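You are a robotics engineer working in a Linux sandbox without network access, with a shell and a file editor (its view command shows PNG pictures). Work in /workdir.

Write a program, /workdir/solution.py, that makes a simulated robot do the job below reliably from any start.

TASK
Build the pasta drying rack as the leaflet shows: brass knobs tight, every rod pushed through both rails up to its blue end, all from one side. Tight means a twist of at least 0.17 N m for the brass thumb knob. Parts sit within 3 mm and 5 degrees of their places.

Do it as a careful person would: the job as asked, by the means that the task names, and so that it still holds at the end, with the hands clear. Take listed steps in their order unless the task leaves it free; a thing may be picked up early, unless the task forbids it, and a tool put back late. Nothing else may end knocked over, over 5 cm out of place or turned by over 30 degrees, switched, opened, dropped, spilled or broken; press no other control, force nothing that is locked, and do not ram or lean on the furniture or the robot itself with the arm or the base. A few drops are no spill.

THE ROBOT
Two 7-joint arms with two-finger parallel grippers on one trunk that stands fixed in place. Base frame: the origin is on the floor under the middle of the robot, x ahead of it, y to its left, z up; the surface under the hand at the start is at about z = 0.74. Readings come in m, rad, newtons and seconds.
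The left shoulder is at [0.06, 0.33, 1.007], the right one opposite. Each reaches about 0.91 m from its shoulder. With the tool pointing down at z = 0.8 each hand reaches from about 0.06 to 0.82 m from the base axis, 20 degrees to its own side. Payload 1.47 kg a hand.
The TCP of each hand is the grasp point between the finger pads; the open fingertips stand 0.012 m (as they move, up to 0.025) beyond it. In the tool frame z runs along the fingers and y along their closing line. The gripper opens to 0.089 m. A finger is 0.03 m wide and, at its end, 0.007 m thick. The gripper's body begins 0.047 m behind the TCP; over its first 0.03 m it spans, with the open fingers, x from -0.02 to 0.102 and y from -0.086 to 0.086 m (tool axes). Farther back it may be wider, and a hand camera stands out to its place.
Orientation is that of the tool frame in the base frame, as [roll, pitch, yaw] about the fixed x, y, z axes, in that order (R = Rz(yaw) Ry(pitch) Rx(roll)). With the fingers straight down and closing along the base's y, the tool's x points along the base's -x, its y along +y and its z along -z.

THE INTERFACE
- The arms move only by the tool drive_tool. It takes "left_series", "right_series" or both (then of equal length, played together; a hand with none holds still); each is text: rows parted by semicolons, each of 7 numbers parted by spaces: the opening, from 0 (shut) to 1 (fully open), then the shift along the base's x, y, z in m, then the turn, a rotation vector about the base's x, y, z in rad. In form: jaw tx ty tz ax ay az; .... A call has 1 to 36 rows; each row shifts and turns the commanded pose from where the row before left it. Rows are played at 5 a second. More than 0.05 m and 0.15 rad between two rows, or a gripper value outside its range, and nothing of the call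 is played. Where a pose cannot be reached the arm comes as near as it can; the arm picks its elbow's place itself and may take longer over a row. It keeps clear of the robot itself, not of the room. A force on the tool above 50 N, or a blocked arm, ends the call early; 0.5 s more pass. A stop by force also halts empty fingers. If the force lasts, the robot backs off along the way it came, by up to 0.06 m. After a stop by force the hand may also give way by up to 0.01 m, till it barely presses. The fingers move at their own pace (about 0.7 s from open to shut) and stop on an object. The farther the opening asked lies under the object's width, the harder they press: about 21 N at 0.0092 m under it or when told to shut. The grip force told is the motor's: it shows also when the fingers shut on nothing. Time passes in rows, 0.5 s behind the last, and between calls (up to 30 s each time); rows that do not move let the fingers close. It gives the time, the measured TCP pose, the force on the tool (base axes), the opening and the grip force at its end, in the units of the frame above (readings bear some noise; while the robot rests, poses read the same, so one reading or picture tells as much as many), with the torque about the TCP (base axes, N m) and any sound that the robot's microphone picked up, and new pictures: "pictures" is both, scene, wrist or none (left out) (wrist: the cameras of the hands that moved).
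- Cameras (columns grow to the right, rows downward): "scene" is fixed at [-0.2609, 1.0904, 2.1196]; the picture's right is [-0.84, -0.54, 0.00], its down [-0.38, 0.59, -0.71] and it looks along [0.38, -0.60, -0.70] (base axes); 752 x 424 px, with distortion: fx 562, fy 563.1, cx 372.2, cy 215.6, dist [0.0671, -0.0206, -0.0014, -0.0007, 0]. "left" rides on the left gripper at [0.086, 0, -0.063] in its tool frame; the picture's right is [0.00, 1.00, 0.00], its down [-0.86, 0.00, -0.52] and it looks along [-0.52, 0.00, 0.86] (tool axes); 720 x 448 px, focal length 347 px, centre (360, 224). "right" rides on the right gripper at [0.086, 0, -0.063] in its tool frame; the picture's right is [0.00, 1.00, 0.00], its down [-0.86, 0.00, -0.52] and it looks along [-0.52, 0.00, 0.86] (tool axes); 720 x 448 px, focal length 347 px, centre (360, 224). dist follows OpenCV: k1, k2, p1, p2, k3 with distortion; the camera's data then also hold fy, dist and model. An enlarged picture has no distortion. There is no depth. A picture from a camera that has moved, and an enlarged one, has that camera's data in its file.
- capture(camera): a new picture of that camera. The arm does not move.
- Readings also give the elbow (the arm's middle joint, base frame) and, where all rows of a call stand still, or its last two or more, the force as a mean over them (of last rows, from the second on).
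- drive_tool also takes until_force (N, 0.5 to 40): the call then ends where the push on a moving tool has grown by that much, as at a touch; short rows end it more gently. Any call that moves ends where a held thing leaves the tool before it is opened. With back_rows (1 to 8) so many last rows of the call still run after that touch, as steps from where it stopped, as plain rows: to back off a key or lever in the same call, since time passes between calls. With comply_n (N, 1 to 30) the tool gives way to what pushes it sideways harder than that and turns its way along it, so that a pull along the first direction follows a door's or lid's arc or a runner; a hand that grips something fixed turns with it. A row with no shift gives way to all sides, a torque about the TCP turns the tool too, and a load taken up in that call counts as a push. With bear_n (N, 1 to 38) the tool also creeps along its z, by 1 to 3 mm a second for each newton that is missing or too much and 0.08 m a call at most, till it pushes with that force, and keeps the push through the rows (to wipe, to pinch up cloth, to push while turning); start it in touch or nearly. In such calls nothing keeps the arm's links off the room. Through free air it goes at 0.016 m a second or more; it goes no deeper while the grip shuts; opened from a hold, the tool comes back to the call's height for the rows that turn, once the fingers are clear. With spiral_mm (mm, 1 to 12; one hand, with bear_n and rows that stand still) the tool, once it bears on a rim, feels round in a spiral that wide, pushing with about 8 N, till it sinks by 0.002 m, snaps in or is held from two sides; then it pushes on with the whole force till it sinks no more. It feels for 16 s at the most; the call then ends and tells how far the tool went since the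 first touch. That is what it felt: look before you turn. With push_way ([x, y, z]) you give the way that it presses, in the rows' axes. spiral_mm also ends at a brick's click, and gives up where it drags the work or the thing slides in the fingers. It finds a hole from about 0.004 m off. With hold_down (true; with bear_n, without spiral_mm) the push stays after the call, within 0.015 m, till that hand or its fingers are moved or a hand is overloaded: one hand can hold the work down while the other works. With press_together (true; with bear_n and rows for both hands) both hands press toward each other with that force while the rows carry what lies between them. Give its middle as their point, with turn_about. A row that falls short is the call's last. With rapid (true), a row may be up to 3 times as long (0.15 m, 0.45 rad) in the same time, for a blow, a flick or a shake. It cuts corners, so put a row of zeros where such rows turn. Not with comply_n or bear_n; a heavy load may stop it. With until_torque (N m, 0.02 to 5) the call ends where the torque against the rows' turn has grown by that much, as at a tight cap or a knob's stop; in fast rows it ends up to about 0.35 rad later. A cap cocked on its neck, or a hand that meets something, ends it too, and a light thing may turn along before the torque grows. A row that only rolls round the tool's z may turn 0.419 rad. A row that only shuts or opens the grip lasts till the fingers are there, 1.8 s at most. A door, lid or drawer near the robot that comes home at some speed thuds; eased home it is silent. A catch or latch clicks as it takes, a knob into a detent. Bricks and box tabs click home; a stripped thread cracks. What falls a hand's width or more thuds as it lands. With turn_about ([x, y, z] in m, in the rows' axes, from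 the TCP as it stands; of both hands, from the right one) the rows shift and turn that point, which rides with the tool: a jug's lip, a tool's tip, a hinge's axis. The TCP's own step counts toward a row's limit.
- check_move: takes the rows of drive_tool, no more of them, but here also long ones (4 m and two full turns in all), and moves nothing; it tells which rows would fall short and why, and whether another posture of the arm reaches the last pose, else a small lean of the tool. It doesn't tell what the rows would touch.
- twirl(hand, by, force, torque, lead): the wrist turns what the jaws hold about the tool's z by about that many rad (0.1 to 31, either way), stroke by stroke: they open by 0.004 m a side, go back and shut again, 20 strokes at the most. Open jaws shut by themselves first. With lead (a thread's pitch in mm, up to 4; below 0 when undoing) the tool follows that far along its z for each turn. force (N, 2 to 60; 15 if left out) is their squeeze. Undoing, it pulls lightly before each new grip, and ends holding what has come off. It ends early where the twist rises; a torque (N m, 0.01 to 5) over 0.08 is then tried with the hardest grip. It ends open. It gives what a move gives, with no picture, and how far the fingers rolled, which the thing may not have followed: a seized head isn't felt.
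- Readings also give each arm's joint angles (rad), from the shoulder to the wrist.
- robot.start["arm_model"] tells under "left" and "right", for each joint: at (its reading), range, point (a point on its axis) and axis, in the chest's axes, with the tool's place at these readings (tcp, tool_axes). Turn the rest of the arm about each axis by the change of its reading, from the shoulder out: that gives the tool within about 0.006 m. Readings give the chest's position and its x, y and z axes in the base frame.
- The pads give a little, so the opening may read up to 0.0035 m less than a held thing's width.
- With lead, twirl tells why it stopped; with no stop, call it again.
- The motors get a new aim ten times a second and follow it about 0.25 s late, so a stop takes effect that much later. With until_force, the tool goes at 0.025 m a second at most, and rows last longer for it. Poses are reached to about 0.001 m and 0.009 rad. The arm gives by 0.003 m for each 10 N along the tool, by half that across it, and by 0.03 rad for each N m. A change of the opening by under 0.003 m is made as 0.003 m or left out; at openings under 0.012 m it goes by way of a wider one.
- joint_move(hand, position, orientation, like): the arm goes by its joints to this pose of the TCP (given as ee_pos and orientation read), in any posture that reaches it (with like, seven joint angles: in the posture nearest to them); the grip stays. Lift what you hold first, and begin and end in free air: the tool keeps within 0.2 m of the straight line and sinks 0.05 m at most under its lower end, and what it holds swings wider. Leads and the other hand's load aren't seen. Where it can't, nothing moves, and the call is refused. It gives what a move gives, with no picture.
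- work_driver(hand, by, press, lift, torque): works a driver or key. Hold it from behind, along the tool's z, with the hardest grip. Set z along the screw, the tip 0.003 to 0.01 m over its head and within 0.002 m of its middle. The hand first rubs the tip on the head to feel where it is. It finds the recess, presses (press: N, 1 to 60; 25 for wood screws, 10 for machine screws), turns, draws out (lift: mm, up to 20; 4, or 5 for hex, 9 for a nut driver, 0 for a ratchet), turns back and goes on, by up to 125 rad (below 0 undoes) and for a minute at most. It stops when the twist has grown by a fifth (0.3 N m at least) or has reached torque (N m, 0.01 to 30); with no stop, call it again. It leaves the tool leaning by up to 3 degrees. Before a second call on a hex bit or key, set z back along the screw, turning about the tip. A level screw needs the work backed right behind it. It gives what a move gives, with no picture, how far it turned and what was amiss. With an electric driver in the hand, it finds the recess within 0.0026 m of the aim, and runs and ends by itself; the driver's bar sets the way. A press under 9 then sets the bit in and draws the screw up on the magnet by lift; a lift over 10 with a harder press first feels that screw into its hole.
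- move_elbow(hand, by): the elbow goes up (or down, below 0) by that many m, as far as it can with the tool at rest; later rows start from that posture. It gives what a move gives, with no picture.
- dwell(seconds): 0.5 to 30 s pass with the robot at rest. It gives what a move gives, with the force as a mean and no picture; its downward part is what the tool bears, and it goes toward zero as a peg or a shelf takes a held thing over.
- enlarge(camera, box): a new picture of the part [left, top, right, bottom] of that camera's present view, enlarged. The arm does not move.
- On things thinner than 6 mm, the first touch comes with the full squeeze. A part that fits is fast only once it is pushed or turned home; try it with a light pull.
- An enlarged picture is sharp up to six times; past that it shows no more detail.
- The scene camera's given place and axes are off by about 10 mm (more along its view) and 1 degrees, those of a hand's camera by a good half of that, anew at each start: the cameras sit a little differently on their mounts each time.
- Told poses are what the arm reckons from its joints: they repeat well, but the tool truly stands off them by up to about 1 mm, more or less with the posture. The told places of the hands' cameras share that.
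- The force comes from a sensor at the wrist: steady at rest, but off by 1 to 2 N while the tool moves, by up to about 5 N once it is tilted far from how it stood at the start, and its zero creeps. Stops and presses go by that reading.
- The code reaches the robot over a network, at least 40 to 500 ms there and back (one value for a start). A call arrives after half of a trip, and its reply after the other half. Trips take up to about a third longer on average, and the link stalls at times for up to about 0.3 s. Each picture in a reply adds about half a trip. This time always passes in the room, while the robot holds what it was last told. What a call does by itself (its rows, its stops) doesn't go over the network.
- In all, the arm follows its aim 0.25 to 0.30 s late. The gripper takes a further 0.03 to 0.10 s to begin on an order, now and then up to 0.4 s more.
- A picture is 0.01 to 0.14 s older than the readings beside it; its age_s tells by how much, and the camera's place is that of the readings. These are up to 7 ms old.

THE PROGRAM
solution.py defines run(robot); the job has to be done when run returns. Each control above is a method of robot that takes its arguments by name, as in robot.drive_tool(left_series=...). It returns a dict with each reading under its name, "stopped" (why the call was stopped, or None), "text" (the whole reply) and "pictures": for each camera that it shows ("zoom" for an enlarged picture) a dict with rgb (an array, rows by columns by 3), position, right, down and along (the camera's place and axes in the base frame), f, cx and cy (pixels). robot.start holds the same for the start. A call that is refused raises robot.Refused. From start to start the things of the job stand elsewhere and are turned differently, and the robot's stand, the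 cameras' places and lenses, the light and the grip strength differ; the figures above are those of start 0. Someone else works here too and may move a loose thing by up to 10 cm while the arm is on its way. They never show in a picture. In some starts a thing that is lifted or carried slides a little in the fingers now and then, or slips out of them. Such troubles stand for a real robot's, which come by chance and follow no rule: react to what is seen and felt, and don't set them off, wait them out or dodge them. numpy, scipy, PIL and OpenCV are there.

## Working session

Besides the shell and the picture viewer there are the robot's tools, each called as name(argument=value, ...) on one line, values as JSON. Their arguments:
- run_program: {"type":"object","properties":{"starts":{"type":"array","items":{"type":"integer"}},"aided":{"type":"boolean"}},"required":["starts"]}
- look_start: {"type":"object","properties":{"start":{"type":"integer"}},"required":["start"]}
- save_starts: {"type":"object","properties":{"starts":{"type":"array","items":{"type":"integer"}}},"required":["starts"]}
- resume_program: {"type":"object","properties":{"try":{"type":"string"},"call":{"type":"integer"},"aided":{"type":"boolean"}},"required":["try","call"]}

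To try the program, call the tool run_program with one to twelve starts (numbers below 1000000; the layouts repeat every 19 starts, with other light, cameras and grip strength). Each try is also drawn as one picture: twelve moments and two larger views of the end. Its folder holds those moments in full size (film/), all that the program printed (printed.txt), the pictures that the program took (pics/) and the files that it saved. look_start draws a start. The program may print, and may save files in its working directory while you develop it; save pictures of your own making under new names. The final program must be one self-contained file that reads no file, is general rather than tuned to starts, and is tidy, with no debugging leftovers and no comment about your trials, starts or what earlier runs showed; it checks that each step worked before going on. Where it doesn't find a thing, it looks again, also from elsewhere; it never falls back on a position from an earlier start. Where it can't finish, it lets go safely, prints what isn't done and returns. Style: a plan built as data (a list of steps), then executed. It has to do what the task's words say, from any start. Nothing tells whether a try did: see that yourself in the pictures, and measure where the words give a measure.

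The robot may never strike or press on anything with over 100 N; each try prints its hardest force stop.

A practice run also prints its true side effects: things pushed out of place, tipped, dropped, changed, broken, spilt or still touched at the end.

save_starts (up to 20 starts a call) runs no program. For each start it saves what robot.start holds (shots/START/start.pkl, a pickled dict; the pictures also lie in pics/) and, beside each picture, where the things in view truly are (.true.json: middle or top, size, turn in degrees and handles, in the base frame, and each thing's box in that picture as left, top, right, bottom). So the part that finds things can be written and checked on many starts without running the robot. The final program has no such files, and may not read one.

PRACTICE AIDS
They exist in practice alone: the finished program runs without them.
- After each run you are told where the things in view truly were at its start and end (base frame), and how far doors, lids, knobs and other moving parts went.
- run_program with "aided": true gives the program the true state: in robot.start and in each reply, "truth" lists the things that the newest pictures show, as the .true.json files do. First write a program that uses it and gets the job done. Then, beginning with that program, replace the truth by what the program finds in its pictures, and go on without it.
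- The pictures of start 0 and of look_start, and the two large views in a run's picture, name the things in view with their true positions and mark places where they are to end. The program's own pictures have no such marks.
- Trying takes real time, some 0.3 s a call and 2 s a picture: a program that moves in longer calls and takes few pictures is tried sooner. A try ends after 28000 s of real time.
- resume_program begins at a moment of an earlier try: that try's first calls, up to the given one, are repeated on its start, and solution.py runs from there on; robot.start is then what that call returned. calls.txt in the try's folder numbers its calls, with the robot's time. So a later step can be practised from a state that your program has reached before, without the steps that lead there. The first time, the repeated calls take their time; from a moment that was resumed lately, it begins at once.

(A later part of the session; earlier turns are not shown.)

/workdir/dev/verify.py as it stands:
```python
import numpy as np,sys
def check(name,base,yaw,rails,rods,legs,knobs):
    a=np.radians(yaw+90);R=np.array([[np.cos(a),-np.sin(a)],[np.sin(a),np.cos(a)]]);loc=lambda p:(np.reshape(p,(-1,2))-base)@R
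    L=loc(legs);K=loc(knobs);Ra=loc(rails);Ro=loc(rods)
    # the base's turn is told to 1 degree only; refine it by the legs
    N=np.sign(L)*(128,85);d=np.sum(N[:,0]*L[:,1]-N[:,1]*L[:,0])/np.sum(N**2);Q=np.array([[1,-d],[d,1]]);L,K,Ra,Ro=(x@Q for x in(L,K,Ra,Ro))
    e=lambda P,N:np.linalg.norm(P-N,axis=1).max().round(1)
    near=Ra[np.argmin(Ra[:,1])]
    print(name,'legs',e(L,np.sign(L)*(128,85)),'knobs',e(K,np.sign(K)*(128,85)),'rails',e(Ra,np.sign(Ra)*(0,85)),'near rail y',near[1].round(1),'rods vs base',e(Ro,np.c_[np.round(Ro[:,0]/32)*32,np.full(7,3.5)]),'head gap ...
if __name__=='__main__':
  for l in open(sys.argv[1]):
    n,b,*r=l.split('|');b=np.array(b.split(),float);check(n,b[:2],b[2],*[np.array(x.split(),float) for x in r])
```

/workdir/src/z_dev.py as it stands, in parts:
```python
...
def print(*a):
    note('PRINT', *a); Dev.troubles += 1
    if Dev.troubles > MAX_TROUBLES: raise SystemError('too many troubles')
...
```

```bash
cd /workdir; cat /tmp/e21.txt | cut -c1-400; python3 dev/verify.py /tmp/e21.txt; for d in runs/020_* runs/018_* runs/017_*; do python3 dev/lean.py $d | tail -1; done
```

```text
133|504 -7 -104|484 -88 525 75|599 -26 568 -18 537 -10 505 -3 475 5 444 13 412 21|608 -120 649 44 360 -57 401 106|608 -119 360 -57
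134|437 -77 -84|428 7 446 -162|532 -64 500 -67 468 -71 437 -74 405 -78 373 -81 341 -85|555 21 574 -148 319 -176 300 -7|319 -176 574 -148
136|564 13 -91|566 98 562 -70|660 16 628 17 596 18 564 19 532 19 500 20 468 21|690 -73 694 95 434 -67 438 101|434 -66 694 95
138|508 -57 -93|513 27 504 -142|605 -59 573 -57 541 -55 509 -53 477 -51 445 -50 413 -48|641 21 386 35 376 -135 631 -149|631 -148 386 35
141|520 -105 -97|509 -187 531 -21|616 -112 584 -108 552 -104 521 -100 489 -96 457 -92 425 -88|636 -205 658 -37 382 -172 404 -5|404 -5 658 -37
142|531 -54 -75|508 27 553 -136|622 -25 591 -33 561 -42 530 -50 499 -59 468 -67 437 -76|677 -101 631 62 429 -169 385 -6|429 -169 676 -101
143|523 -33 -96|515 -116 532 51|620 -38 588 -34 556 -31 524 -28 492 -25 460 -22 428 -18|642 -129 659 39 387 -104 404 64|659 39 643 -128
144|520 -29 -97|508 -114 531 55|615 -39 583 -34 552 -30 520 -26 488 -22 456 -18 425 -14|635 -130 658 39 382 -97 404 72|382 -97 658 39
147|537 35 -88|540 -51 534 120|633 40 601 40 569 39 537 38 505 37 473 36 441 35|667 -46 662 124 411 -54 406 116|411 -54 406 116
149|435 -25 -93|440 60 432 -110|532 -27 500 -25 468 -23 436 -21 404 -19 372 -18 340 -16|559 -116 568 54 303 -103 312 67|559 -116 312 67
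151|486 -44 -82|474 40 497 -128|580 -27 548 -32 517 -36 485 -41 453 -45 422 -49 390 -54|624 -111 601 58 370 -145 348 23|370 -145 624 -111
133 legs 1.5 knobs 1.8 rails 1.6 near rail y -83.4 rods vs base 1.8 head gap [ 0.3  0.1 -0.1  0.9  0.5  0.3  0.4]
134 legs 0.7 knobs 0.7 rails 0.6 near rail y -85.5 rods vs base 1.1 head gap [ 0.5  0.   0.5  0.   0.5 -0.   0.4]
136 legs 2.0 knobs 3.0 rails 2.0 near rail y -83.0 rods vs base 2.5 head gap [ 0.2 -0.  -0.3 -0.5  0.2 -0.  -0.3]
138 legs 1.0 knobs 1.0 rails 0.9 near rail y -85.1 rods vs base 1.0 head gap [-0.  -0.2 -0.4 -0.6 -0.8 -0.1 -0.3]
141 legs 0.9 knobs 0.7 rails 2.3 near rail y -82.7 rods vs base 1.8 head gap [0.4 0.6 0.7 0.7 0.8 0.9 1.1]
142 legs 1.5 knobs 1.5 rails 1.0 near rail y -84.9 rods vs base 1.0 head gap [-0.2 -0.7 -0.  -0.5 -0.1 -0.6 -0.2]
143 legs 1.2 knobs 2.4 rails 1.6 near rail y -83.4 rods vs base 2.1 head gap [ 0.5 -0.3 -0.1  0.   0.2  0.4 -0.5]
144 legs 0.9 knobs 0.4 rails 1.2 near rail y -85.8 rods vs base 1.3 head gap [ 0.2 -0.6 -0.5 -0.3 -0.1  0.1  0.1]
147 legs 0.7 knobs 0.7 rails 1.1 near rail y -86.1 rods vs base 1.5 head gap [ 0.4 -0.6 -0.6 -0.6 -0.5 -0.5 -0.5]
149 legs 1.1 knobs 0.7 rails 1.4 near rail y -85.0 rods vs base 1.2 head gap [ 0.5  0.1 -0.2 -0.6 -0.9 -0.3 -0.6]
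151 legs 0.8 knobs 0.7 rails 0.6 near rail y -84.7 rods vs base 1.0 head gap [-0.5  0.2  0.   0.7  0.3  0.2  0.8]
   check_rods             [0.3 0.5] [[0.2, 0.4], [0.8, -0.5]] [[0.8, 0.6], [0.3, 0.3]] [0, 0, 0, 0] [0.532, -0.046]
   check_rods             [-0.3  0.2] [[-0.8, -0.3], [-0.1, -0.8]] [[-0.2, 0.5], [0.1, 0.5]] [0, 0, 0, 0] [0.556, 0.021]
   check_rods             [0.1 1. ] [[0.8, 2.3], [0.4, -0.4]] [[-0.2, 2.1], [0.5, 0.3]] [1, 0, 1, 0] [0.496, 0.035]
   check_rods             [-0.5 -0. ] [[-0.2, 1.6], [0.1, -0.6]] [[-0.4, -0.6], [-0.8, 2.5]] [1, 0, 1, 0] [0.534, 0.036]
   mount knob (-1, 1)     [ 0.1 -0.5] [[0.8, -0.6], [0.4, -1.3]] [[-0.2, -0.9], [0.3, -0.1]] [0, 0, 0, 0] [0.52, -0.03]
   check_rods             [-0.  0.] [[0.2, -0.9], [-0.7, -1.3]] [[-0.1, -0.0], [0.2, -0.1]] [0, 0, 0, 0] [0.534, 0.013]
   check_rods             [0.5 0.5] [[-0.1, 1.7], [1.1, -0.6]] [[0.4, -0.1], [0.4, 2.2]] [1, 0, 1, 0] [0.544, 0.01]
   mount rod 1            [-0.  -0.5] [[0.0, -0.1], [1.0, -1.0]] [[0.1, 0.4], [-0.1, 0.5]] [0, 0, 0, 0] [0.538, 0.034]
   check_rods             [0.2 0. ] [[0.3, 0.0], [0.7, 0.2]] [[-0.1, -0.1], [0.1, 0.1]] [0, 0, 0, 0] [0.532, 0.096]
   check_rods             [0.2 1. ] [[0.3, 0.9], [0.7, 0.1]] [[-0.7, 2.3], [0.5, 0.7]] [1, 0, 1, 0] [0.435, -0.025]
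   check_rods             [-0.  -0.5] [[-0.7, -1.1], [-0.4, -0.9]] [[0.2, -0.7], [0.5, -0.5]] [0, 0, 0, 0] [0.538, 0.011]
   check_rods             [-0.5  0.3] [[-0.4, 0.3], [-0.6, -0.1]] [[-0.3, 0.6], [-0.6, 0.6]] [0, 0, 0, 0] [0.486, -0.044]
   mount rod -3           [0.4 0.4] [[0.4, 1.6], [0.4, -0.4]] [[1.2, 2.0], [0.3, 2.3]] [1, 0, 1, 0] [0.504, -0.007]
   check_rods             [-0.3 -0.5] [[0.7, -0.6], [0.2, -0.5]] [[-0.1, -0.5], [0.5, -0.6]] [0, 0, 0, 0] [0.437, -0.077]
   mount rod 1            [0.1 0.5] [[0.3, 0.4], [-0.3, -0.4]] [[0.7, 0.7], [0.1, 0.7]] [0, 0, 0, 0] [0.532, -0.046]
   check_rods             [0.5 0.5] [[0.4, -0.0], [0.6, 0.1]] [[0.6, 0.5], [0.4, 0.6]] [0, 0, 0, 0] [0.569, 0.012]
   tighten (1, -1)        [0.2 0. ] [[-0.5, -0.3], [0.5, 0.3]] [] [0, 0, 0, 0] [0.557, 0.022]
   mount knob (1, 1)      [0.5 0. ] [[0.7, -1.1], [0.3, 1.1]] [[0.8, -0.2]] [0, 0, 0, 0] [0.508, -0.057]
   check_rods             [0.3 0.5] [[0.8, 0.3], [0.2, -0.4]] [[-0.1, 0.9], [0.4, 0.1]] [0, 0, 0, 0] [0.496, 0.035]
runs/018_start83
   check_rods             [-0.3  0.2] [[-0.1, 2.3], [-0.2, -0.3]] [[-0.2, -1.1], [-0.0, -0.4]] [1, 0, 1, 0] [0.52, -0.104]
   mount knob (-1, 1)     [-0.  0.] [[-0.8, -0.9], [0.3, -1.1]] [[0.0, 0.0]] [0, 0, 0, 0] [0.531, -0.054]
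   check_rods             [ 0.  -0.2] [[0.5, -0.4], [-0.4, -0.6]] [[0.2, 0.2], [0.2, -0.7]] [0, 0, 0, 0] [0.522, -0.032]
runs/018_start87
   drop knob (-1, -1)     [0.5 0.1] [[1.9, -0.1], [1.3, -0.1]] [] [0, 0, 0, 0] [0.504, -0.007]
runs/017_start58
   mount rod 0            [0.1 0.5] [[0.2, 1.4], [0.2, 1.6]] [] [0, 0, 0, 0] [0.532, -0.046]
runs/017_start60
runs/017_start61
   drop rod 0             [ 0.8 -0.2] [[0.5, 0.9], [1.4, 0.2]] [] [0, 0, 0, 0] [0.508, -0.057]
runs/017_start63
   mount rod 0            [-0.5 -0.3] [[0.0, 0.6], [0.9, 0.5]] [] [0, 0, 0, 0] [0.534, 0.036]
runs/017_start65
runs/017_start66
   drop rod 0             [-0.5  0.2] [[-0.2, 0.5], [-0.0, 1.5]] [] [0, 0, 0, 0] [0.532, -0.032]
runs/017_start70
```

View /workdir/runs/021_start146/film.png

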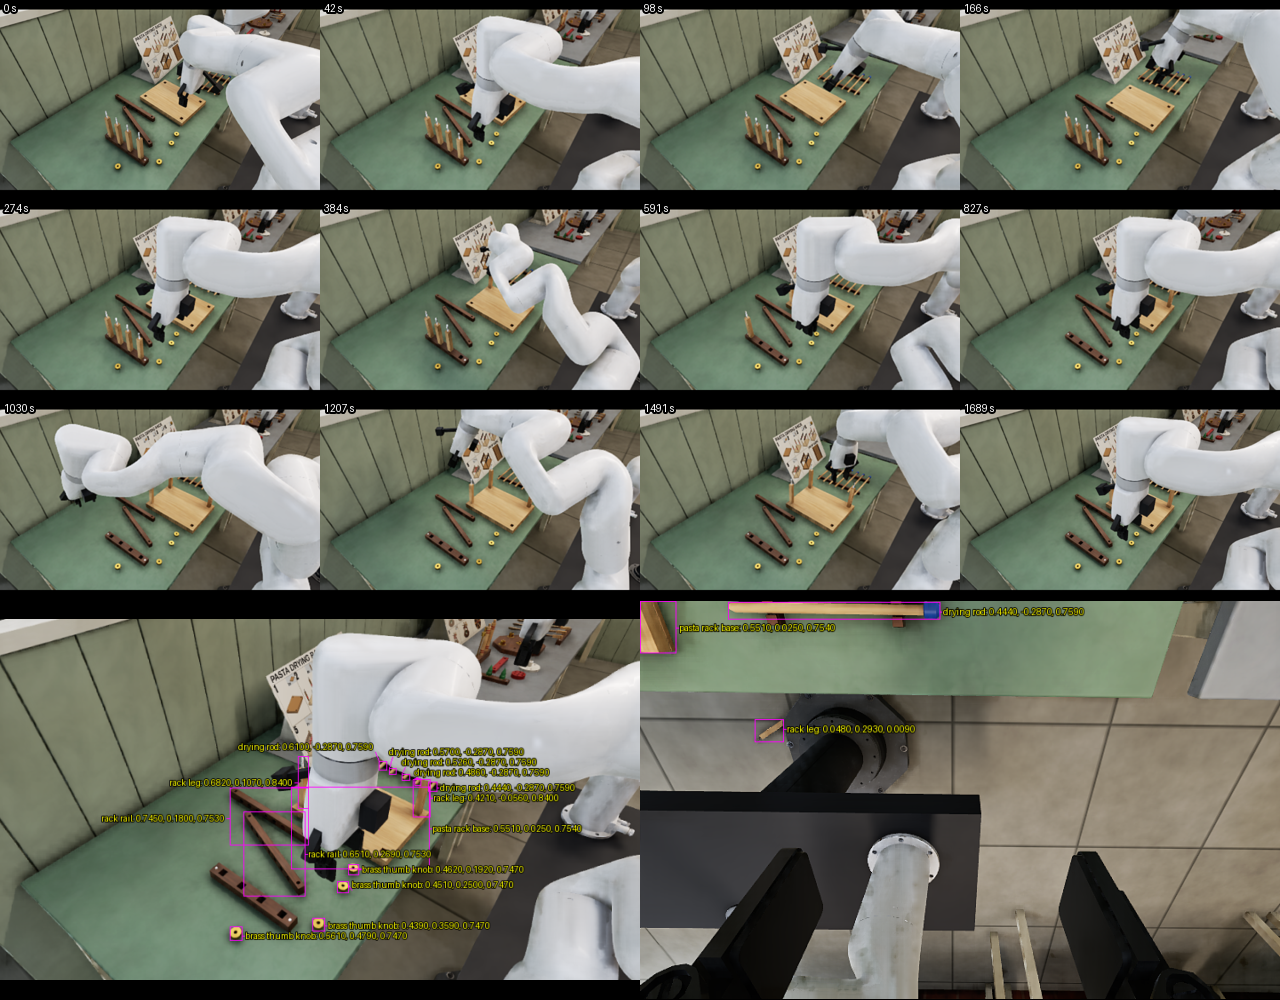

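```bash
cd /workdir; for d in runs/020_* runs/018_* runs/017_* runs/015_* runs/013_*; do echo "$d: $(grep -c 'slipped' $d/out.txt) | $(grep -h PRINT $d/out.txt | cut -c7-70 | uniq -c | tr -s ' ' | tr '\n' ';' | cut -c1-330) $(tail -3 $d/out.txt | grep -h Error)"; done; cat dev/slips.py dev/drops.py
```

```text
runs/020_start78: 1 |  1 Trouble in mount: the part slipped out of the fingers; 1 The rack is built.; 
runs/020_start80: 0 |  1 Trouble in mount: the knob is not where it was; 2 Trouble in check_rods: the rods don't stay home; SystemError: time limit
runs/020_start82: 0 |  1 The rack is built.; 
runs/020_start83: 2 |  1 Trouble in mount: the part slipped out of the fingers; 1 Trouble in mount: the knob is not where it was; 1 Trouble in mount: the part slipped out of the fingers; 1 The rack is built.; 
runs/020_start87: 1 |  1 Trouble in mount: the knob is not where it was; 1 Trouble in mount: the part slipped out of the fingers; 5 Trouble in mount: no knob lies within reach; 1 Not done: knob (-1, 1), tighten knob (-1, 1), rod 3, rod 2, rod ; 
runs/020_start88: 0 |  1 The rack is built.; 
runs/020_start89: 0 |  1 The rack is built.; 
runs/020_start90: 3 |  1 Trouble in mount: the part slipped out of the fingers; 1 Trouble in mount: the rail is not where it was; 2 Trouble in mount: the part slipped out of the fingers; SystemError: time limit
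runs/020_start91: 1 |  1 Trouble in mount: the part slipped out of the fingers; 1 The rack is built.; 
runs/020_start92: 0 |  1 Trouble in mount: the rail is not where it was; 1 The rack is built.; 
runs/020_start93: 1 |  1 Trouble in mount: the part slipped out of the fingers; 1 The rack is built.; 
runs/020_start94: 0 |  2 Trouble in check_rods: the rods don't stay home; SystemError: time limit
runs/018_start76: 0 |  2 Trouble in mount: forced; SystemError: time limit
runs/018_start77: 0 |  2 Trouble in mount: forced; 1 Trouble in mount: the rod does not go home; 1 Trouble in mount: the rod sticks; 1 The rack is built.; 
runs/018_start78: 0 |  2 Trouble in mount: forced; 2 Trouble in mount: the rod sits badly in the fingers; SystemError: time limit
runs/018_start79: 0 |  1 Trouble in mount: the knob is not where it was; 1 Trouble in tighten: the right hand can't reach its aim; 2 Trouble in mount: forced; 1 The rack is built.; 
runs/018_start80: 0 |  2 Trouble in tighten: the knob is not tight on the rail; 1 Trouble in tighten: the right hand can't reach its aim; 3 Trouble in tighten: the knob is not tight on the rail; 1 Not done: tighten knob (1, -1), knob (1, 1), tighten knob (1, 1); 
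runs/018_start81: 0 |  2 Trouble in mount: forced; 5 Trouble in mount: the fingers met something beside the knob; 1 Not done: knob (1, 1), tighten knob (1, 1), knob (-1, -1), tight; 
runs/018_start82: 1 |  1 Trouble in mount: the leg sits badly in the fingers; 1 Trouble in mount: the part slipped out of the fingers; 2 Trouble in mount: forced; 1 The rack is built.; 
runs/018_start83: 0 |  1 Trouble in mount: the leg sits badly in the fingers; 1 Trouble in mount: forced; 5 Trouble in mount: no rail lies within reach; 1 Not done: rail 1, knob (1, -1), tighten knob (1, -1), knob (1, 1; 
runs/018_start84: 0 |  2 Trouble in mount: forced; 1 The rack is built.; 
runs/018_start85: 0 |  2 Trouble in mount: forced; 3 Trouble in mount: no knob is to be found; 1 Not done: knob (-1, 1), tighten knob (-1, 1), rod 3, rod 2, rod ; 
runs/018_start86: 0 |  2 Trouble in mount: forced; SystemError: time limit
runs/018_start87: 0 |  2 Trouble in mount: the leg sits badly in the fingers; 2 Trouble in mount: no leg is to be found; SystemError: time limit
runs/017_start57: 1 |  1 Trouble the part slipped out of the fingers; 1 Trouble the left hand can't reach its aim; 1 The rack is built.; 
runs/017_start58: 1 |  1 Trouble the part slipped out of the fingers; 1 Trouble legs missing; 1 The rack is built.; 
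runs/017_start59: 1 |  1 Trouble the part slipped out of the fingers; 1 Trouble the left hand can't reach its aim; 1 Trouble no rod lies within reach; 1 Trouble the rod is not where it was; 1 The rack is built.; 
runs/017_start60: 0 |  1 Trouble the knob is not where it was; 1 Trouble the leg sits badly in the fingers; 1 Trouble the left hand was stopped: stopped in row 11 (left hand); 1 The rack is built.; 
runs/017_start61: 0 |  1 Trouble the knob is not where it was; 1 The rack is built.; 
runs/017_start62: 0 |  1 Trouble the knob is not where it was; 1 Trouble the fingers met something beside the rod; 1 The rack is built.; 
runs/017_start63: 1 |  1 Trouble the rail is not in its place; 1 Trouble the rail sits badly in the fingers; 1 Trouble no rail lies within reach; 1 Trouble the part slipped out of the fingers; 1 Trouble the knob is not where it was; 1 Trouble the rod is not where it was; 1 The rack is built.; 
runs/017_start64: 0 |  2 Trouble the knob is not where it was; 1 Trouble no rod lies within reach; 1 Trouble the rod is not where it was; 1 The rack is built.; 
runs/017_start65: 0 |  1 Trouble the knob is not where it was; 1 Trouble the left hand can't reach its aim; 1 Trouble the fingers met something beside the leg; 1 Trouble the left hand was stopped: stopped in row 26 (left hand); 1 Trouble the rack is not to be seen; 1 Trouble legs missing; 1 The rack is built.; 
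runs/017_start66: 0 |  1 Trouble the knob is not where it was; 1 Trouble legs missing; 1 The rack is built.; 
runs/017_start67: 0 |  1 Trouble the knob is not where it was; 2 Trouble the left hand was stopped: stopped in row 9 (left hand):; 1 Trouble the rod does not go home; 1 The rack is built.; 
runs/017_start70: 0 |  1 Trouble the knob is not where it was; 1 Trouble the left hand can't reach its aim; 1 Trouble legs missing; 1 The rack is built.; 
runs/015_start40: 0 |  1 Trouble in mount: the rail is not where it was; 1 Trouble in mount: the knob is not in its place; 3 Trouble in tighten: the knob is not tight on the rail; SystemError: time limit
runs/015_start41: 0 |  5 Trouble in mount: the fingers met something beside the rail; 1 Not done: rail 1, knob (1, -1), tighten knob (1, -1), knob (1, 1; 
runs/015_start42: 0 |  1 Trouble in mount: the leg does not go in; 1 Trouble in mount: the rod is not where it was; 1 The rack is built.; 
runs/015_start43: 0 |  1 Trouble in mount: the leg is not in its place; 5 Trouble in mount: no leg lies within reach; 1 Not done: leg (-1, 1), rail -1, rail 1, knob (1, -1), tighten kn; SystemError: too many troubles
runs/015_start44: 0 |  1 Trouble in mount: the rod does not go home; 1 The rack is built.; 
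runs/015_start45: 0 |  1 Trouble in mount: the rail is not in its place; 1 Trouble in mount: the knob is not where it was; 1 Trouble in mount: the knob is not in its place; 2 Trouble in tighten: the knob is not tight on the rail; SystemError: time limit
runs/015_start46: 0 |  1 Trouble in mount: the rod is not in its place; 1 Trouble in mount: the rod does not go in; SystemError: time limit
runs/015_start47: 0 |  5 Trouble in mount: the left hand can't reach its aim; 1 Not done: knob (1, -1), tighten knob (1, -1), knob (1, 1), tight; 
runs/015_start48: 1 |  1 Trouble in mount: the part slipped out of the fingers; SystemError: time limit
runs/015_start49: 0 |  1 The rack is built.; 
runs/015_start50: 0 |  1 Trouble in mount: the rod is not in its place; SystemError: time limit
runs/015_start51: 0 |  2 Trouble in mount: the rail does not go in; SystemError: time limit
runs/013_start1: 0 |  
runs/013_start11: 0 |  
runs/013_start12: 0 |  
runs/013_start13: 0 |  
runs/013_start14: 0 |  
runs/013_start15: 0 |  
runs/013_start18: 0 |  
runs/013_start3: 0 |  
runs/013_start4: 1 |  
runs/013_start6: 0 |  
runs/013_start8: 1 |  
runs/013_start9: 0 |  
import pickle,glob,sys,numpy as np
np.set_printoptions(precision=3,suppress=True,linewidth=200)
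for d in sorted(sum((glob.glob(f'/workdir/runs/{b}_*') for b in sys.argv[1:]),[])):
    try: log=[l for l in pickle.load(open(d+'/log.pkl','rb')) if 'refused' not in l]
    except Exception: continue
    grip={}
    for i,l in enumerate(log):
        r=l['reply'];kw=l.get('kw',{})
        for s in('left','right'):
            if s+'_series' in kw:
                rows=kw[s+'_series'].split(';')
                if len(rows)==1 and float(rows[0].split()[0])==0 and r[s+'_finger_gap']>.003: grip[s]=(i,r['time'],np.array(r[s+'_ee_pos']),r[s+'_finger_gap'])
                elif s in grip and float(rows[-1].split()[0])>0: del grip[s]
                elif s in grip and ('left the tool' in str(r.get('stopped')) or r[s+'_finger_gap']<grip[s][3]-.004):
                    g=grip.pop(s);print(d[14:],l.get('tag'),'call +',i-g[0],'t +',round(r['time']-g[1],1),'moved',np.array(r[s+'_ee_pos'])-g[2],'rows',len(rows),'gap',r[s+'_finger_gap'],str(r.get('stopped'))[:18])
from data import *
def cases(part=None,only=None):
    for d in sorted(glob.glob(ROOT+'/runs/017_*')):
        R=None
        for k,r in enumerate(pickle.load(open(d+'/records.pkl','rb'))):
            name=f'{d[-2:]}_{k}'
            if part and r['part'] not in part.split(',') or only and name not in only: continue
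            R=R or Run(os.path.basename(d))
            for h,m in r['mounts'].items(): R.arms[h].mount=m
            c=types.SimpleNamespace(**r);c.name=name;c.R=R;c.part=PARTS[r['part']]
            c.rack=[Thing(BASE,c.base)]+[Thing(PARTS[n],c.base@seat(PARTS[n],s)@shift(*-(short+THREAD_LENGTH*(n=='knob'))*np.array(PARTS[n].way))) for (n,s),short in c.mounted.items()]
            c.fixtures=[Thing(PARTS[n],p) for n,p in c.fixtures];c.known=[Thing(PARTS[n],p) for n,p in c.before]
            yield c
CENTRE={'leg':(0,0,-.053),'knob':(0,0,-.007),'rod':(.0975,0,0),'rail':(0,0,0)}
def centre(t): return place(t.pose,CENTRE[t.part.name])
def tilt(t): return np.degrees(np.arccos(np.clip(t.pose[2,0 if t.part is ROD else 2],-1,1)))
def truths(c):
    calls=list(getattr(c,'survey',[]))+list(c.close);T=[]
    for k in calls[::-1]:
        for t in c.R.truth(k):
            if c.part.name in t['name'].split() and all(np.linalg.norm(np.subtract(t['centre'],u['centre']))>.004 for u in T): T.append(t)
    return T
def versus(c,t):
    T=truths(c)
    if not T: return '-'
    u=min(T,key=lambda u:np.linalg.norm(u['centre']-centre(t)));return f"{((u['centre']-centre(t))*1000).round(1)} tilt {tilt(t):.0f}/{u['tilt']}"
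```

```bash
cd /workdir; cat dev/data.py dev/replay.py dev/ed.py; echo ------; cat dev/fake.py; echo -----; cat dev/x_inject.py
```

```text
import sys,os,pickle,json,glob,types,numpy as np,cv2
from PIL import Image
ROOT='/workdir'
def load_src(files='a_geometry b_arm b_shapes c_parts d_eyes'):
    m=types.ModuleType('sol');sys.modules['sol']=m
    for f in files.split(): exec(compile(open(f'{ROOT}/src/{f}.py').read(),f'{ROOT}/src/{f}.py','exec'),m.__dict__)
    return m
sol=load_src(os.environ.get('SRC','a_geometry b_arm b_shapes c_parts d_eyes'));globals().update({k:v for k,v in sol.__dict__.items() if not k.startswith('__')})
np.set_printoptions(precision=4,suppress=True,linewidth=200)
S13=[1,3,4,6,8,9,11,12,13,14,15,18]
class FArm:
    def __init__(s,side): s.side=side;s.mount=CAMERA_MOUNT;s.correction=np.eye(4);s.gap=.0889;s.table_chroma=None
    def reading(s,n): return s.gap
def truth_thing(t):
    n=t['name'];P=shift(*t['centre'])
    if 'base' in n: return Thing(BASE,P@shift(z=.014)@turn(z=(t['yaw']+180)%180-90))
    if 'leg' in n and t['tilt']<5: return Thing(LEG,P@shift(z=.053)@turn(z=t['yaw']))
    if 'rail' in n and t['tilt']<5: return Thing(RAIL,P@turn(z=t['yaw']+90))
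    if 'knob' in n and t['tilt']<5: return Thing(KNOB,P@shift(z=.007))
    if 'rod' in n: return Thing(ROD,P@turn(z=(t['yaw']+90)%180)@shift(x=-.0975))
class Shot:
    def view(s):
        s.arm.gap=s.gap;s.rgb=np.array(Image.open(s.file).convert('RGB'));return View({**s.pic,'rgb':s.rgb},s.arm)
    def things(s,part=None): return [x for x in map(truth_thing,s.truth) if x and part in(None,x.part)]
def shots(run):
    d=f'{ROOT}/runs/{run}';log=pickle.load(open(d+'/log.pkl','rb'));arms={h:FArm(h) for h in('left','right')}
    files=sorted(f for f in glob.glob(d+'/pics/*.png') if 'scene' not in f);out=[]
    for i,l in enumerate(log):
        r=l['reply']
        for cam in sorted(c for c in r.get('pictures') or {} if c!='scene'):
            s=Shot();s.file=files[len(out)];assert cam in s.file,(cam,s.file);s.pic=r['pictures'][cam];s.i=i
            if cam=='zoom':
                p=[o for o in out if not o.zoom][-1];s.side,s.gap,s.tag,s.truth,s.load,s.reply=p.side,p.gap,p.tag,p.truth,p.load,p.reply
            else: s.side,s.gap,s.tag,s.truth,s.load,s.reply=cam,r[cam+'_finger_gap'],l.get('tag') or l['name'],r.get('truth') or [],l.get('load'),r
            s.zoom=cam=='zoom';s.arm=arms[s.side];out.append(s)
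    if os.path.exists(d+'/mounts.pkl'):
        for h,m in pickle.load(open(d+'/mounts.pkl','rb')).items(): arms[h].mount=m
    return out,arms
def draw(view,things,others=(),scale=2,box=None,dot=2,rgb=None):
    im=cv2.resize(np.clip(view.image if rgb is None else rgb,0,255).astype('u1'),None,fx=scale,fy=scale,interpolation=cv2.INTER_CUBIC)
    for t in things:
        e=view.edges_of(t,[o for o in [*things,*others] if o is not t])
        for u in view.project(e[:,:3]):
            cv2.circle(im,tuple(int(v) for v in((u+.5)*scale-.5)*16),dot*16,(255,0,255),-1,cv2.LINE_AA,4)
    if box is not None:
        px=view.project(box);c=((px.min(0)+px.max(0))/2*scale).astype(int);h=max(int(np.ptp(px,axis=0).max()*scale*.6),30)
        im=cv2.getRectSubPix(im,(2*h,2*h),(float(np.clip(c[0],0,im.shape[1]-1)),float(np.clip(c[1],0,im.shape[0]-1))))
    return im
def sheet(ims,cols=3,w=600,h=None,labels=None,out='/tmp/m.png'):
    h=h or int(w*ims[0].shape[0]/ims[0].shape[1]);W=np.zeros((h*((len(ims)+cols-1)//cols),w*cols,3),'u1')
    for k,im in enumerate(ims):
        s=min(w/im.shape[1],h/im.shape[0]);im=cv2.resize(im,(int(im.shape[1]*s),int(im.shape[0]*s)),interpolation=cv2.INTER_AREA if s<1 else cv2.INTER_CUBIC)
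        if im.ndim==2: im=np.dstack([im]*3)
        if labels: cv2.putText(im,str(labels[k]),(3,14),0,.5,(255,255,0),1,cv2.LINE_AA)
        W[h*(k//cols):h*(k//cols)+im.shape[0],w*(k%cols):w*(k%cols)+im.shape[1]]=im
    Image.fromarray(W).save(out)
def six(P): return np.r_[origin(P)*1000,np.degrees(rotation_vector(P))]
from itertools import product
cube=np.array(list(product((-1,1),repeat=3)))
def delta(A,B): return np.r_[(origin(B)-origin(A))*1000,np.degrees(rotation_vector(B@inverse(A)))]
import replay
PARTS={p.name:p for p in(BASE,STAND,CRADLE,LEG,RAIL,KNOB,ROD)}
class Run:
    def __init__(s,name):
        s.name=name;s.d=f'{ROOT}/runs/{name}';s.log=[l for l in replay.pictures(s.d) if 'refused' not in l];s.fits=[types.SimpleNamespace(**f) for f in pickle.load(open(s.d+'/fits.pkl','rb'))];s.arms={h:FArm(h) for h in('left','right')}
        for f in s.fits:
            f.run=s;f.things=[Thing(PARTS[n],p) for n,p in f.things];f.others=[Thing(PARTS[n],p) for n,p in f.others];f.part=f.things[0].part;a=s.arms[f.views[0][1]];a.mount,a.correction=(f.mount,f.correction) if hasattr(f,'correction') else (CAMERA_MOUNT,inverse(CAMERA_MOUNT)@f.mount)
        for h in('left','right'):
            for i,l in enumerate(s.log[1:],1):
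                if h in (l['reply'].get('pictures') or {}): s.view(i).tint;break
    def view(s,call,side=None,gap=None):
        r=replay.load(s.log[call]['reply']);cam=list(r['pictures'])[0];side=side or (cam if cam!='zoom' else s.log[call]['kw']['camera']);a=s.arms[side]
        a.gap=gap if gap is not None else s.log[call-(cam=='zoom')]['reply'][side+'_finger_gap'];v=View(r['pictures'][cam],a);v.rgb=r['pictures'][cam]['rgb'];return v
    def views(s,f): return [s.view(*v) for v in f.views]
    def truth(s,call):
        while s.log[call]['name']=='enlarge' or not s.log[call]['reply'].get('pictures'): call-=1
        return s.log[call]['reply'].get('truth') or []
    def error(s,call,thing):
        c=place(thing.pose,{LEG:(0,0,-.053),KNOB:(0,0,-.007),ROD:(.0975,0,0),RAIL:(0,0,0),BASE:(0,0,-.014)}[thing.part])
        t=min((t for t in s.truth(call) if thing.part.name in t['name']),key=lambda t:np.linalg.norm(t['centre']-c),default=None)
        return None if t is None or np.linalg.norm(t['centre']-c)>.02 else (t['centre']-c)*1000
def moved(f): return [Thing(t.part,f.motion@t.pose) for t in f.things]
def runs(batch): return [Run(os.path.basename(d)) for d in sorted(glob.glob(f'{ROOT}/runs/{batch}_*')) if os.path.exists(d+'/fits.pkl')]
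# replays a recorded try through its own program (with the present dev layer); writes /tmp/replay/RUN/{out.txt,fits.pkl}
import sys,os,pickle,glob,types,numpy as np
from PIL import Image
def pictures(d):
    log=pickle.load(open(d+'/log.pkl','rb'));files=sorted((f for f in glob.glob(d+'/pics/*.png') if 'scene' not in f),key=lambda f:(int(os.path.basename(f).split('_')[0]),f));k=0
    for l in log:
        for cam in sorted(c for c in l['reply'].get('pictures') or {} if c!='scene'):
            assert cam in files[k],(cam,files[k]);l['reply']['pictures'][cam]['file']=files[k];k+=1
    return log
def load(r):
    r=dict(r);r['pictures']={c:{**p,'rgb':np.array(Image.open(p['file']).convert('RGB'))} for c,p in (r.get('pictures') or {}).items() if 'file' in p};return r
class Replay:
    class Refused(Exception): pass
    def __init__(s,d,stop=10**9): s.log=pictures(d);s.i=0;s.start=load(s.log[0]['reply']);s.stop=stop
    def __getattr__(s,name):
        def call(**kw):
            s.i+=1
            if s.i>min(s.stop,len(s.log)-1): raise SystemError('replay over')
            l=s.log[s.i];assert l['name']==name,(s.i,l['name'],name)
            if 'refused' in l: raise s.Refused(l['refused'])
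            return load(l['reply'])
        return call
def program(d):
    src=open(d+'/solution.py').read().split('# ================================================================ dev')[0]+open('/workdir/src/z_dev.py').read().replace('TIME_LIMIT = 1400','TIME_LIMIT = 1e9').replace('troubles > 6','troubles > 99')
    m=types.ModuleType('sol');sys.modules['sol']=m;exec(compile(src,'prog.py','exec'),m.__dict__);return m
if __name__=='__main__':
    d='/workdir/runs/'+sys.argv[1];o='/tmp/replay/'+sys.argv[1];os.makedirs(o,exist_ok=True);os.chdir(o)
    program(d).run(Replay(d,*map(int,sys.argv[2:])));os.system(f'cp fits.pkl {d}/')
def edit(f,*pairs):
    s=open(f).read()
    for a,b in pairs:
        assert s.count(a)==1,(f,s.count(a),a)
        s=s.replace(a,b)
    open(f,'w').write(s)
def between(f,start,end,new):
    s=open(f).read();a=s.index(start);b=s.index(end,a)
    open(f,'w').write(s[:a]+new+s[b:])
------
# kinematic stand-in for the robot with stubbed vision: checks row limits, reach and the program's logic
import sys,os,pickle,json,types,re,numpy as np
from scipy.spatial.transform import Rotation as Rot
root='/workdir';src=open(root+'/solution.py').read();os.makedirs(f'/tmp/fake{os.getpid()}',exist_ok=True);os.chdir(f'/tmp/fake{os.getpid()}')
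def trial(i,hook=None):
    m=types.ModuleType('sol');sys.modules['sol']=m;exec(compile(src,root+'/solution.py','exec'),m.__dict__);G=m.__dict__
    d=pickle.load(open(f'{root}/shots/{i}/start.pkl','rb'));th={}
    for c in('scene','left','right'):
        for t in json.load(open(f'{root}/shots/{i}/pics/000_{c}.true.json'))['things']: th[t['name'],tuple(t['centre'])]=t
    th=list(th.values());kn=[t for t in th if 'knob' in t['name']]
    for t in kn[:4-len(kn)]: th.append({**t,'centre':[t['centre'][0]-.02,t['centre'][1]+.04,.747]})
    shift,turn,Thing=m.shift,m.turn,m.Thing
    def tt(t):
        n=t['name'];P=shift(*t['centre'])
        if 'base' in n: return Thing(m.BASE,P@shift(z=.014)@turn(z=(t['yaw']+180)%180-90))
        if 'leg' in n: return Thing(m.LEG,P@shift(z=.053)@turn(z=t['yaw']))
        if 'rail' in n: return Thing(m.RAIL,P@turn(z=t['yaw']+90))
        if 'knob' in n: return Thing(m.KNOB,P@shift(z=.007))
        if 'rod' in n: return Thing(m.ROD,P@turn(z=(t['yaw']+90)%180)@shift(x=-.0975))
    T=[x for x in map(tt,th) if x]
    if hook: hook(m,T)
    m._fit=lambda *a:(np.eye(4),.9);m._cal=lambda *a:.9;m._find=lambda part,v,o,c,*a:[t for t in T if t.part is part][:c]
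    m.spots=lambda *a:[(.8,next(t.pose for t in T if t.part is m.BASE))]
    m.bare_table=lambda v,o:np.float32(np.minimum(m.clearance(m.GRID[:,:,None]+(0,0,.745),0,o),np.minimum(m.GRID[...,0]-.33,.85-m.GRID[...,0])).clip(0));m.Dev.x=float(os.environ.get('X',0))
    class F:
        Refused=KeyError
        def __init__(s):
            s.P={h:G['frame'](Rot.from_euler('xyz',d[h+'_orientation']).as_matrix(),d[h+'_ee_pos']) for h in('left','right')};s.gap={'left':.0889,'right':.0889};s.t=0;s.shut=0;s.start=s.rep(['left','right']);s.B=None
        def rep(s,pics=()):
            r={'time':round(s.t,1),'text':'time','stopped':None,'chest position':[0,0,1.007],'truth':[],'pictures':{}}
            for h,P in s.P.items():
                r[h+'_ee_pos']=P[:3,3].copy();r[h+'_orientation']=Rot.from_matrix(P[:3,:3]).as_euler('xyz');r[h+'_finger_gap']=s.gap[h];r[h+'_joint angles']=np.zeros(7);r[h+'_contact_force']=np.zeros(3)
                C=P@G['CAMERA_MOUNT']
                if h in pics: r['pictures'][h]=dict(rgb=np.zeros((448,720,3)),f=347,cx=360,cy=224,position=C[:3,3],right=C[:3,0],down=C[:3,1],along=C[:3,2])
            return r
        def drive_tool(s,pictures,**kw):
            h='left' if 'left_series' in kw else 'right';rows=[np.array(r.split(),float) for r in kw[h+'_series'].split(';')];assert len(rows)<=36
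            a=m.Dev.builder.arms[h];cut=0
            if 'until_force' in kw and len(rows)>5: cut=(0 if a.load.part is m.ROD else 2) if a.load else (3 if 'tighten' in m.Dev.step else 5)
            stop=cut>0
            for r in rows[:-cut] if stop else rows:
                w=np.linalg.norm(r[4:]);assert np.linalg.norm(r[1:4])<=.05 and (w<=.15 or w<=.419 and not r[1:4].any()),r
                s.P[h]=G['frame'](Rot.from_rotvec(r[4:]).as_matrix()@s.P[h][:3,:3],s.P[h][:3,3]+r[1:4]);s.t+=.2
                b=m.Dev.builder;a=b.arms[h]
                if a.stretch(s.P[h])>.645: m.note('STRETCH',a.stretch(s.P[h]),s.P[h][:3,3])
                if abs(a.roll(s.P[h]))>150 and s.t>8: m.note('ROLL',a.roll(s.P[h]))
                if s.P[h][2,3]>1.16: m.note('HIGH',s.P[h][:3,3])
                if r[0]==0 and not s.shut: s.gap[h]=s.gap[h]-.010
                elif r[0]>0: s.gap[h]=r[0]*.0889
                s.shut=r[0]==0
            s.t+=.6;r=s.rep([h] if pictures!='none' else [])
            if stop: r['stopped']='touch'
            return r
        def joint_move(s,hand,position,orientation,like): s.P[hand]=G['frame'](Rot.from_euler('xyz',orientation).as_matrix(),position);s.t+=3;return s.rep()
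        def twirl(s,**kw): s.t+=30;r=s.rep();r['stopped']='torque';return r
        def check_move(s,**kw): return {'text':''}
        def enlarge(s,camera,box): r=s.rep([camera]);r['pictures']={'zoom':r['pictures'][camera]};return r
    G['run'](F());m.Dev.out.close()
    return open('out.txt').read()
if __name__=='__main__':
  for i in map(int,sys.argv[2:]):
    o=trial(i).split('\n')
    print('#####',i);print('\n'.join(l[:200] for l in o if re.search(sys.argv[1],l)))
-----

# ---- forced drops within the real flow
Dev.drop = None; Dev.todo = None
_play = Arm.play
def _p(arm, poses, openings=None, pictures="none", **options):
    if Dev.drop is not None and arm.load and len(poses) > 1 and not options:
        if Dev.drop < len(poses):
            k = max(int(Dev.drop), 0); Dev.drop = None; w = float(arm.reading('finger_gap')) + 0.006; arm.load = None
            note('   DROP at', origin(poses[k]).round(3), 'row', k, 'of', len(poses))
            poses = poses[:k + 4]; _play(arm, poses, [0] * k + [w] * (len(poses) - k)); raise Slip('forced')
        Dev.drop -= len(poses)
    return _play(arm, poses, openings, pictures, **options)
Arm.play = _p
_fetch = Builder.fetch
def _ft(b, job):
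    if Dev.todo is None:
        Dev.rng = rng = np.random.default_rng(int(Dev.robot.start['left_ee_pos'][1] * 1e4) + 1000)
        Dev.todo = [(KNOB, CORNERS[rng.integers(4)]), [(LEG, CORNERS[rng.integers(4)]), (LEG, CORNERS[rng.integers(4)]), (RAIL, (-1, 1)[rng.integers(2)]), (ROD, int(rng.integers(-3, 4)))][rng.integers(4)]]
        note('   TODO', [(p.name, s) for p, s in Dev.todo])
    Dev.drop = None
    if job in Dev.todo: Dev.todo.remove(job); Dev.drop = Dev.rng.uniform(2, 14)
    return _fetch(b, job)
Builder.fetch = _ft
_lg = Builder.let_go
def _l(b): Dev.drop = None; _lg(b)
Builder.let_go = _l
```

```bash
cd /workdir; cat runs/021_start141/printed.txt; python3 - <<'E'
import re
L=open('/workdir/runs/021_start141/calls.txt').read().split('\n')
print(len(L)); print('\n'.join(L[:3]))
E
grep -n "can't reach" -B12 runs/017_start57/out.txt runs/018_start79/out.txt | cut -c1-260 | tail -60; nproc; free -g; df -h /workdir | tail -1
```

```text
Trouble in mount: the left hand can't reach its aim
The rack is built.
508
1 0.9 s drive_tool
2 4.3 s joint_move
3 5.3 s drive_tool
runs/017_start57/out.txt-69-   c124 measure rail 0.95 [ 0.  -0.   0.3  0.   0.2 -0.3] true [ 0.3 -1.5 -0.6] tilt 0
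runs/017_start57/out.txt-70-=== flip (1, 1) t 297.8 call 124
runs/017_start57/out.txt-71-   hold left [0.415 0.46  0.749] grasp 7 lean [-27. -48.] [-35.  -0.] roll -52 89 stretch 0.23 0.39 STOPOVER [500.  322.3 756.  -69.3 -69.3 -69.3]
runs/017_start57/out.txt-72-   c126 inspect knob 0.82 [ 0.1 -0.2 -0.   0.1 -0.   0. ] true [ 1.1 -1.3  0. ] tilt 0
runs/017_start57/out.txt-73-     call 129 t 313.3  ['stopped in row 4 (left hand): the held thing left the tool; the commanded pose is now the measured one']
runs/017_start57/out.txt-74-PRINT Trouble the part slipped out of the fingers
runs/017_start57/out.txt-75-   TRUTH [('base', [0.504, -0.007, 0.754], -104.0, 0), (' leg', [0.608, -0.121, 0.84], -104.0, 0), (' leg', [0.649, 0.044, 0.84], -104.0, 0), (' leg', [0.36, -0.058, 0.84], -104.0, 0), (' leg', [0.401, 0.107, 0.84], -104.0, 0), ('ra
runs/017_start57/out.txt-76-=== drop knob (1, -1) t 315.6 call 131
runs/017_start57/out.txt-77-   hold left [0.696 0.204 0.749] grasp 4 lean [ -5. -19.] [-10. -17.] roll -4 10 stretch 0.49 0.57
runs/017_start57/out.txt-78-   c133 inspect knob 0.82 [ 0.3 -0.   0.  -0.  -0.  -0.3] true -
runs/017_start57/out.txt-79-   DROP at [ 0.593 -0.111  0.995] row 12 of 14
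runs/017_start57/out.txt-80-     call 137 t 330.4  ['left hand out of reach, approached as far as the arm can: row 12 (row 12: joint 1 at its end (1 is at the shoulder); short by 0.004 m and 0.0 rad)']
runs/017_start57/out.txt:81:PRINT Trouble the left hand can't reach its aim
--
runs/018_start79/out.txt-109-   push knob home [-0.5  0.4  0.4  0.   0.1  0.1] touch [-0.2 -0.1  0.5]
runs/018_start79/out.txt-110-   c175 track_rack base 0.99 [-0.2 -0.3 -1.2 -0.1  0.1  0. ] true [0.3 1.1 1.2] tilt 0
runs/018_start79/out.txt-111-   c175 sight_seat leg 0.65 LOW [ 0.4 -0.2  0.  -0.  -0.  -0. ] true 
runs/018_start79/out.txt-112-   c175 measure knob 0.85 [-0.   0.3  2.3  0.  -0.   0. ] true [ 0.4  1.6 -2.6] tilt 0
runs/018_start79/out.txt-113-   short knob (1, -1) 2.8
runs/018_start79/out.txt-114-   press knob 2.8 -> -0.3
runs/018_start79/out.txt-115-=== tighten (1, -1) t 435.2 call 179
runs/018_start79/out.txt-116-   c182 track_rack base 0.99 [-0.6  0.  -0.  -0.   0.   0.2] true [0.9 1.  0. ] tilt 0
runs/018_start79/out.txt-117-   c182 sight_seat leg 0.81 [ 0.8  1.1 -0.  -0.  -0.  -0.1] true 
runs/018_start79/out.txt-118-   c182 measure knob 0.80 [-0.1  0.5 -0.8 -0.1 -0.   0. ] true [ 0.3 -0.4  1.1] tilt 0
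runs/018_start79/out.txt-119-   short knob (1, -1) -0.8
runs/018_start79/out.txt-120-     call 183 t 447.6  ['right hand out of reach, approached as far as the arm can: row 1 (row 1: joint 1 at its end (1 is at the shoulder); short by 0.024 m and 0.0 rad)']
runs/018_start79/out.txt:121:PRINT Trouble in tighten: the right hand can't reach its aim
2
               total        used        free      shared  buff/cache   available
Mem:               3           0           3           0           0           3
Swap:              0           0           0
/dev/vda        252G  6.4G   75G   8% /
```

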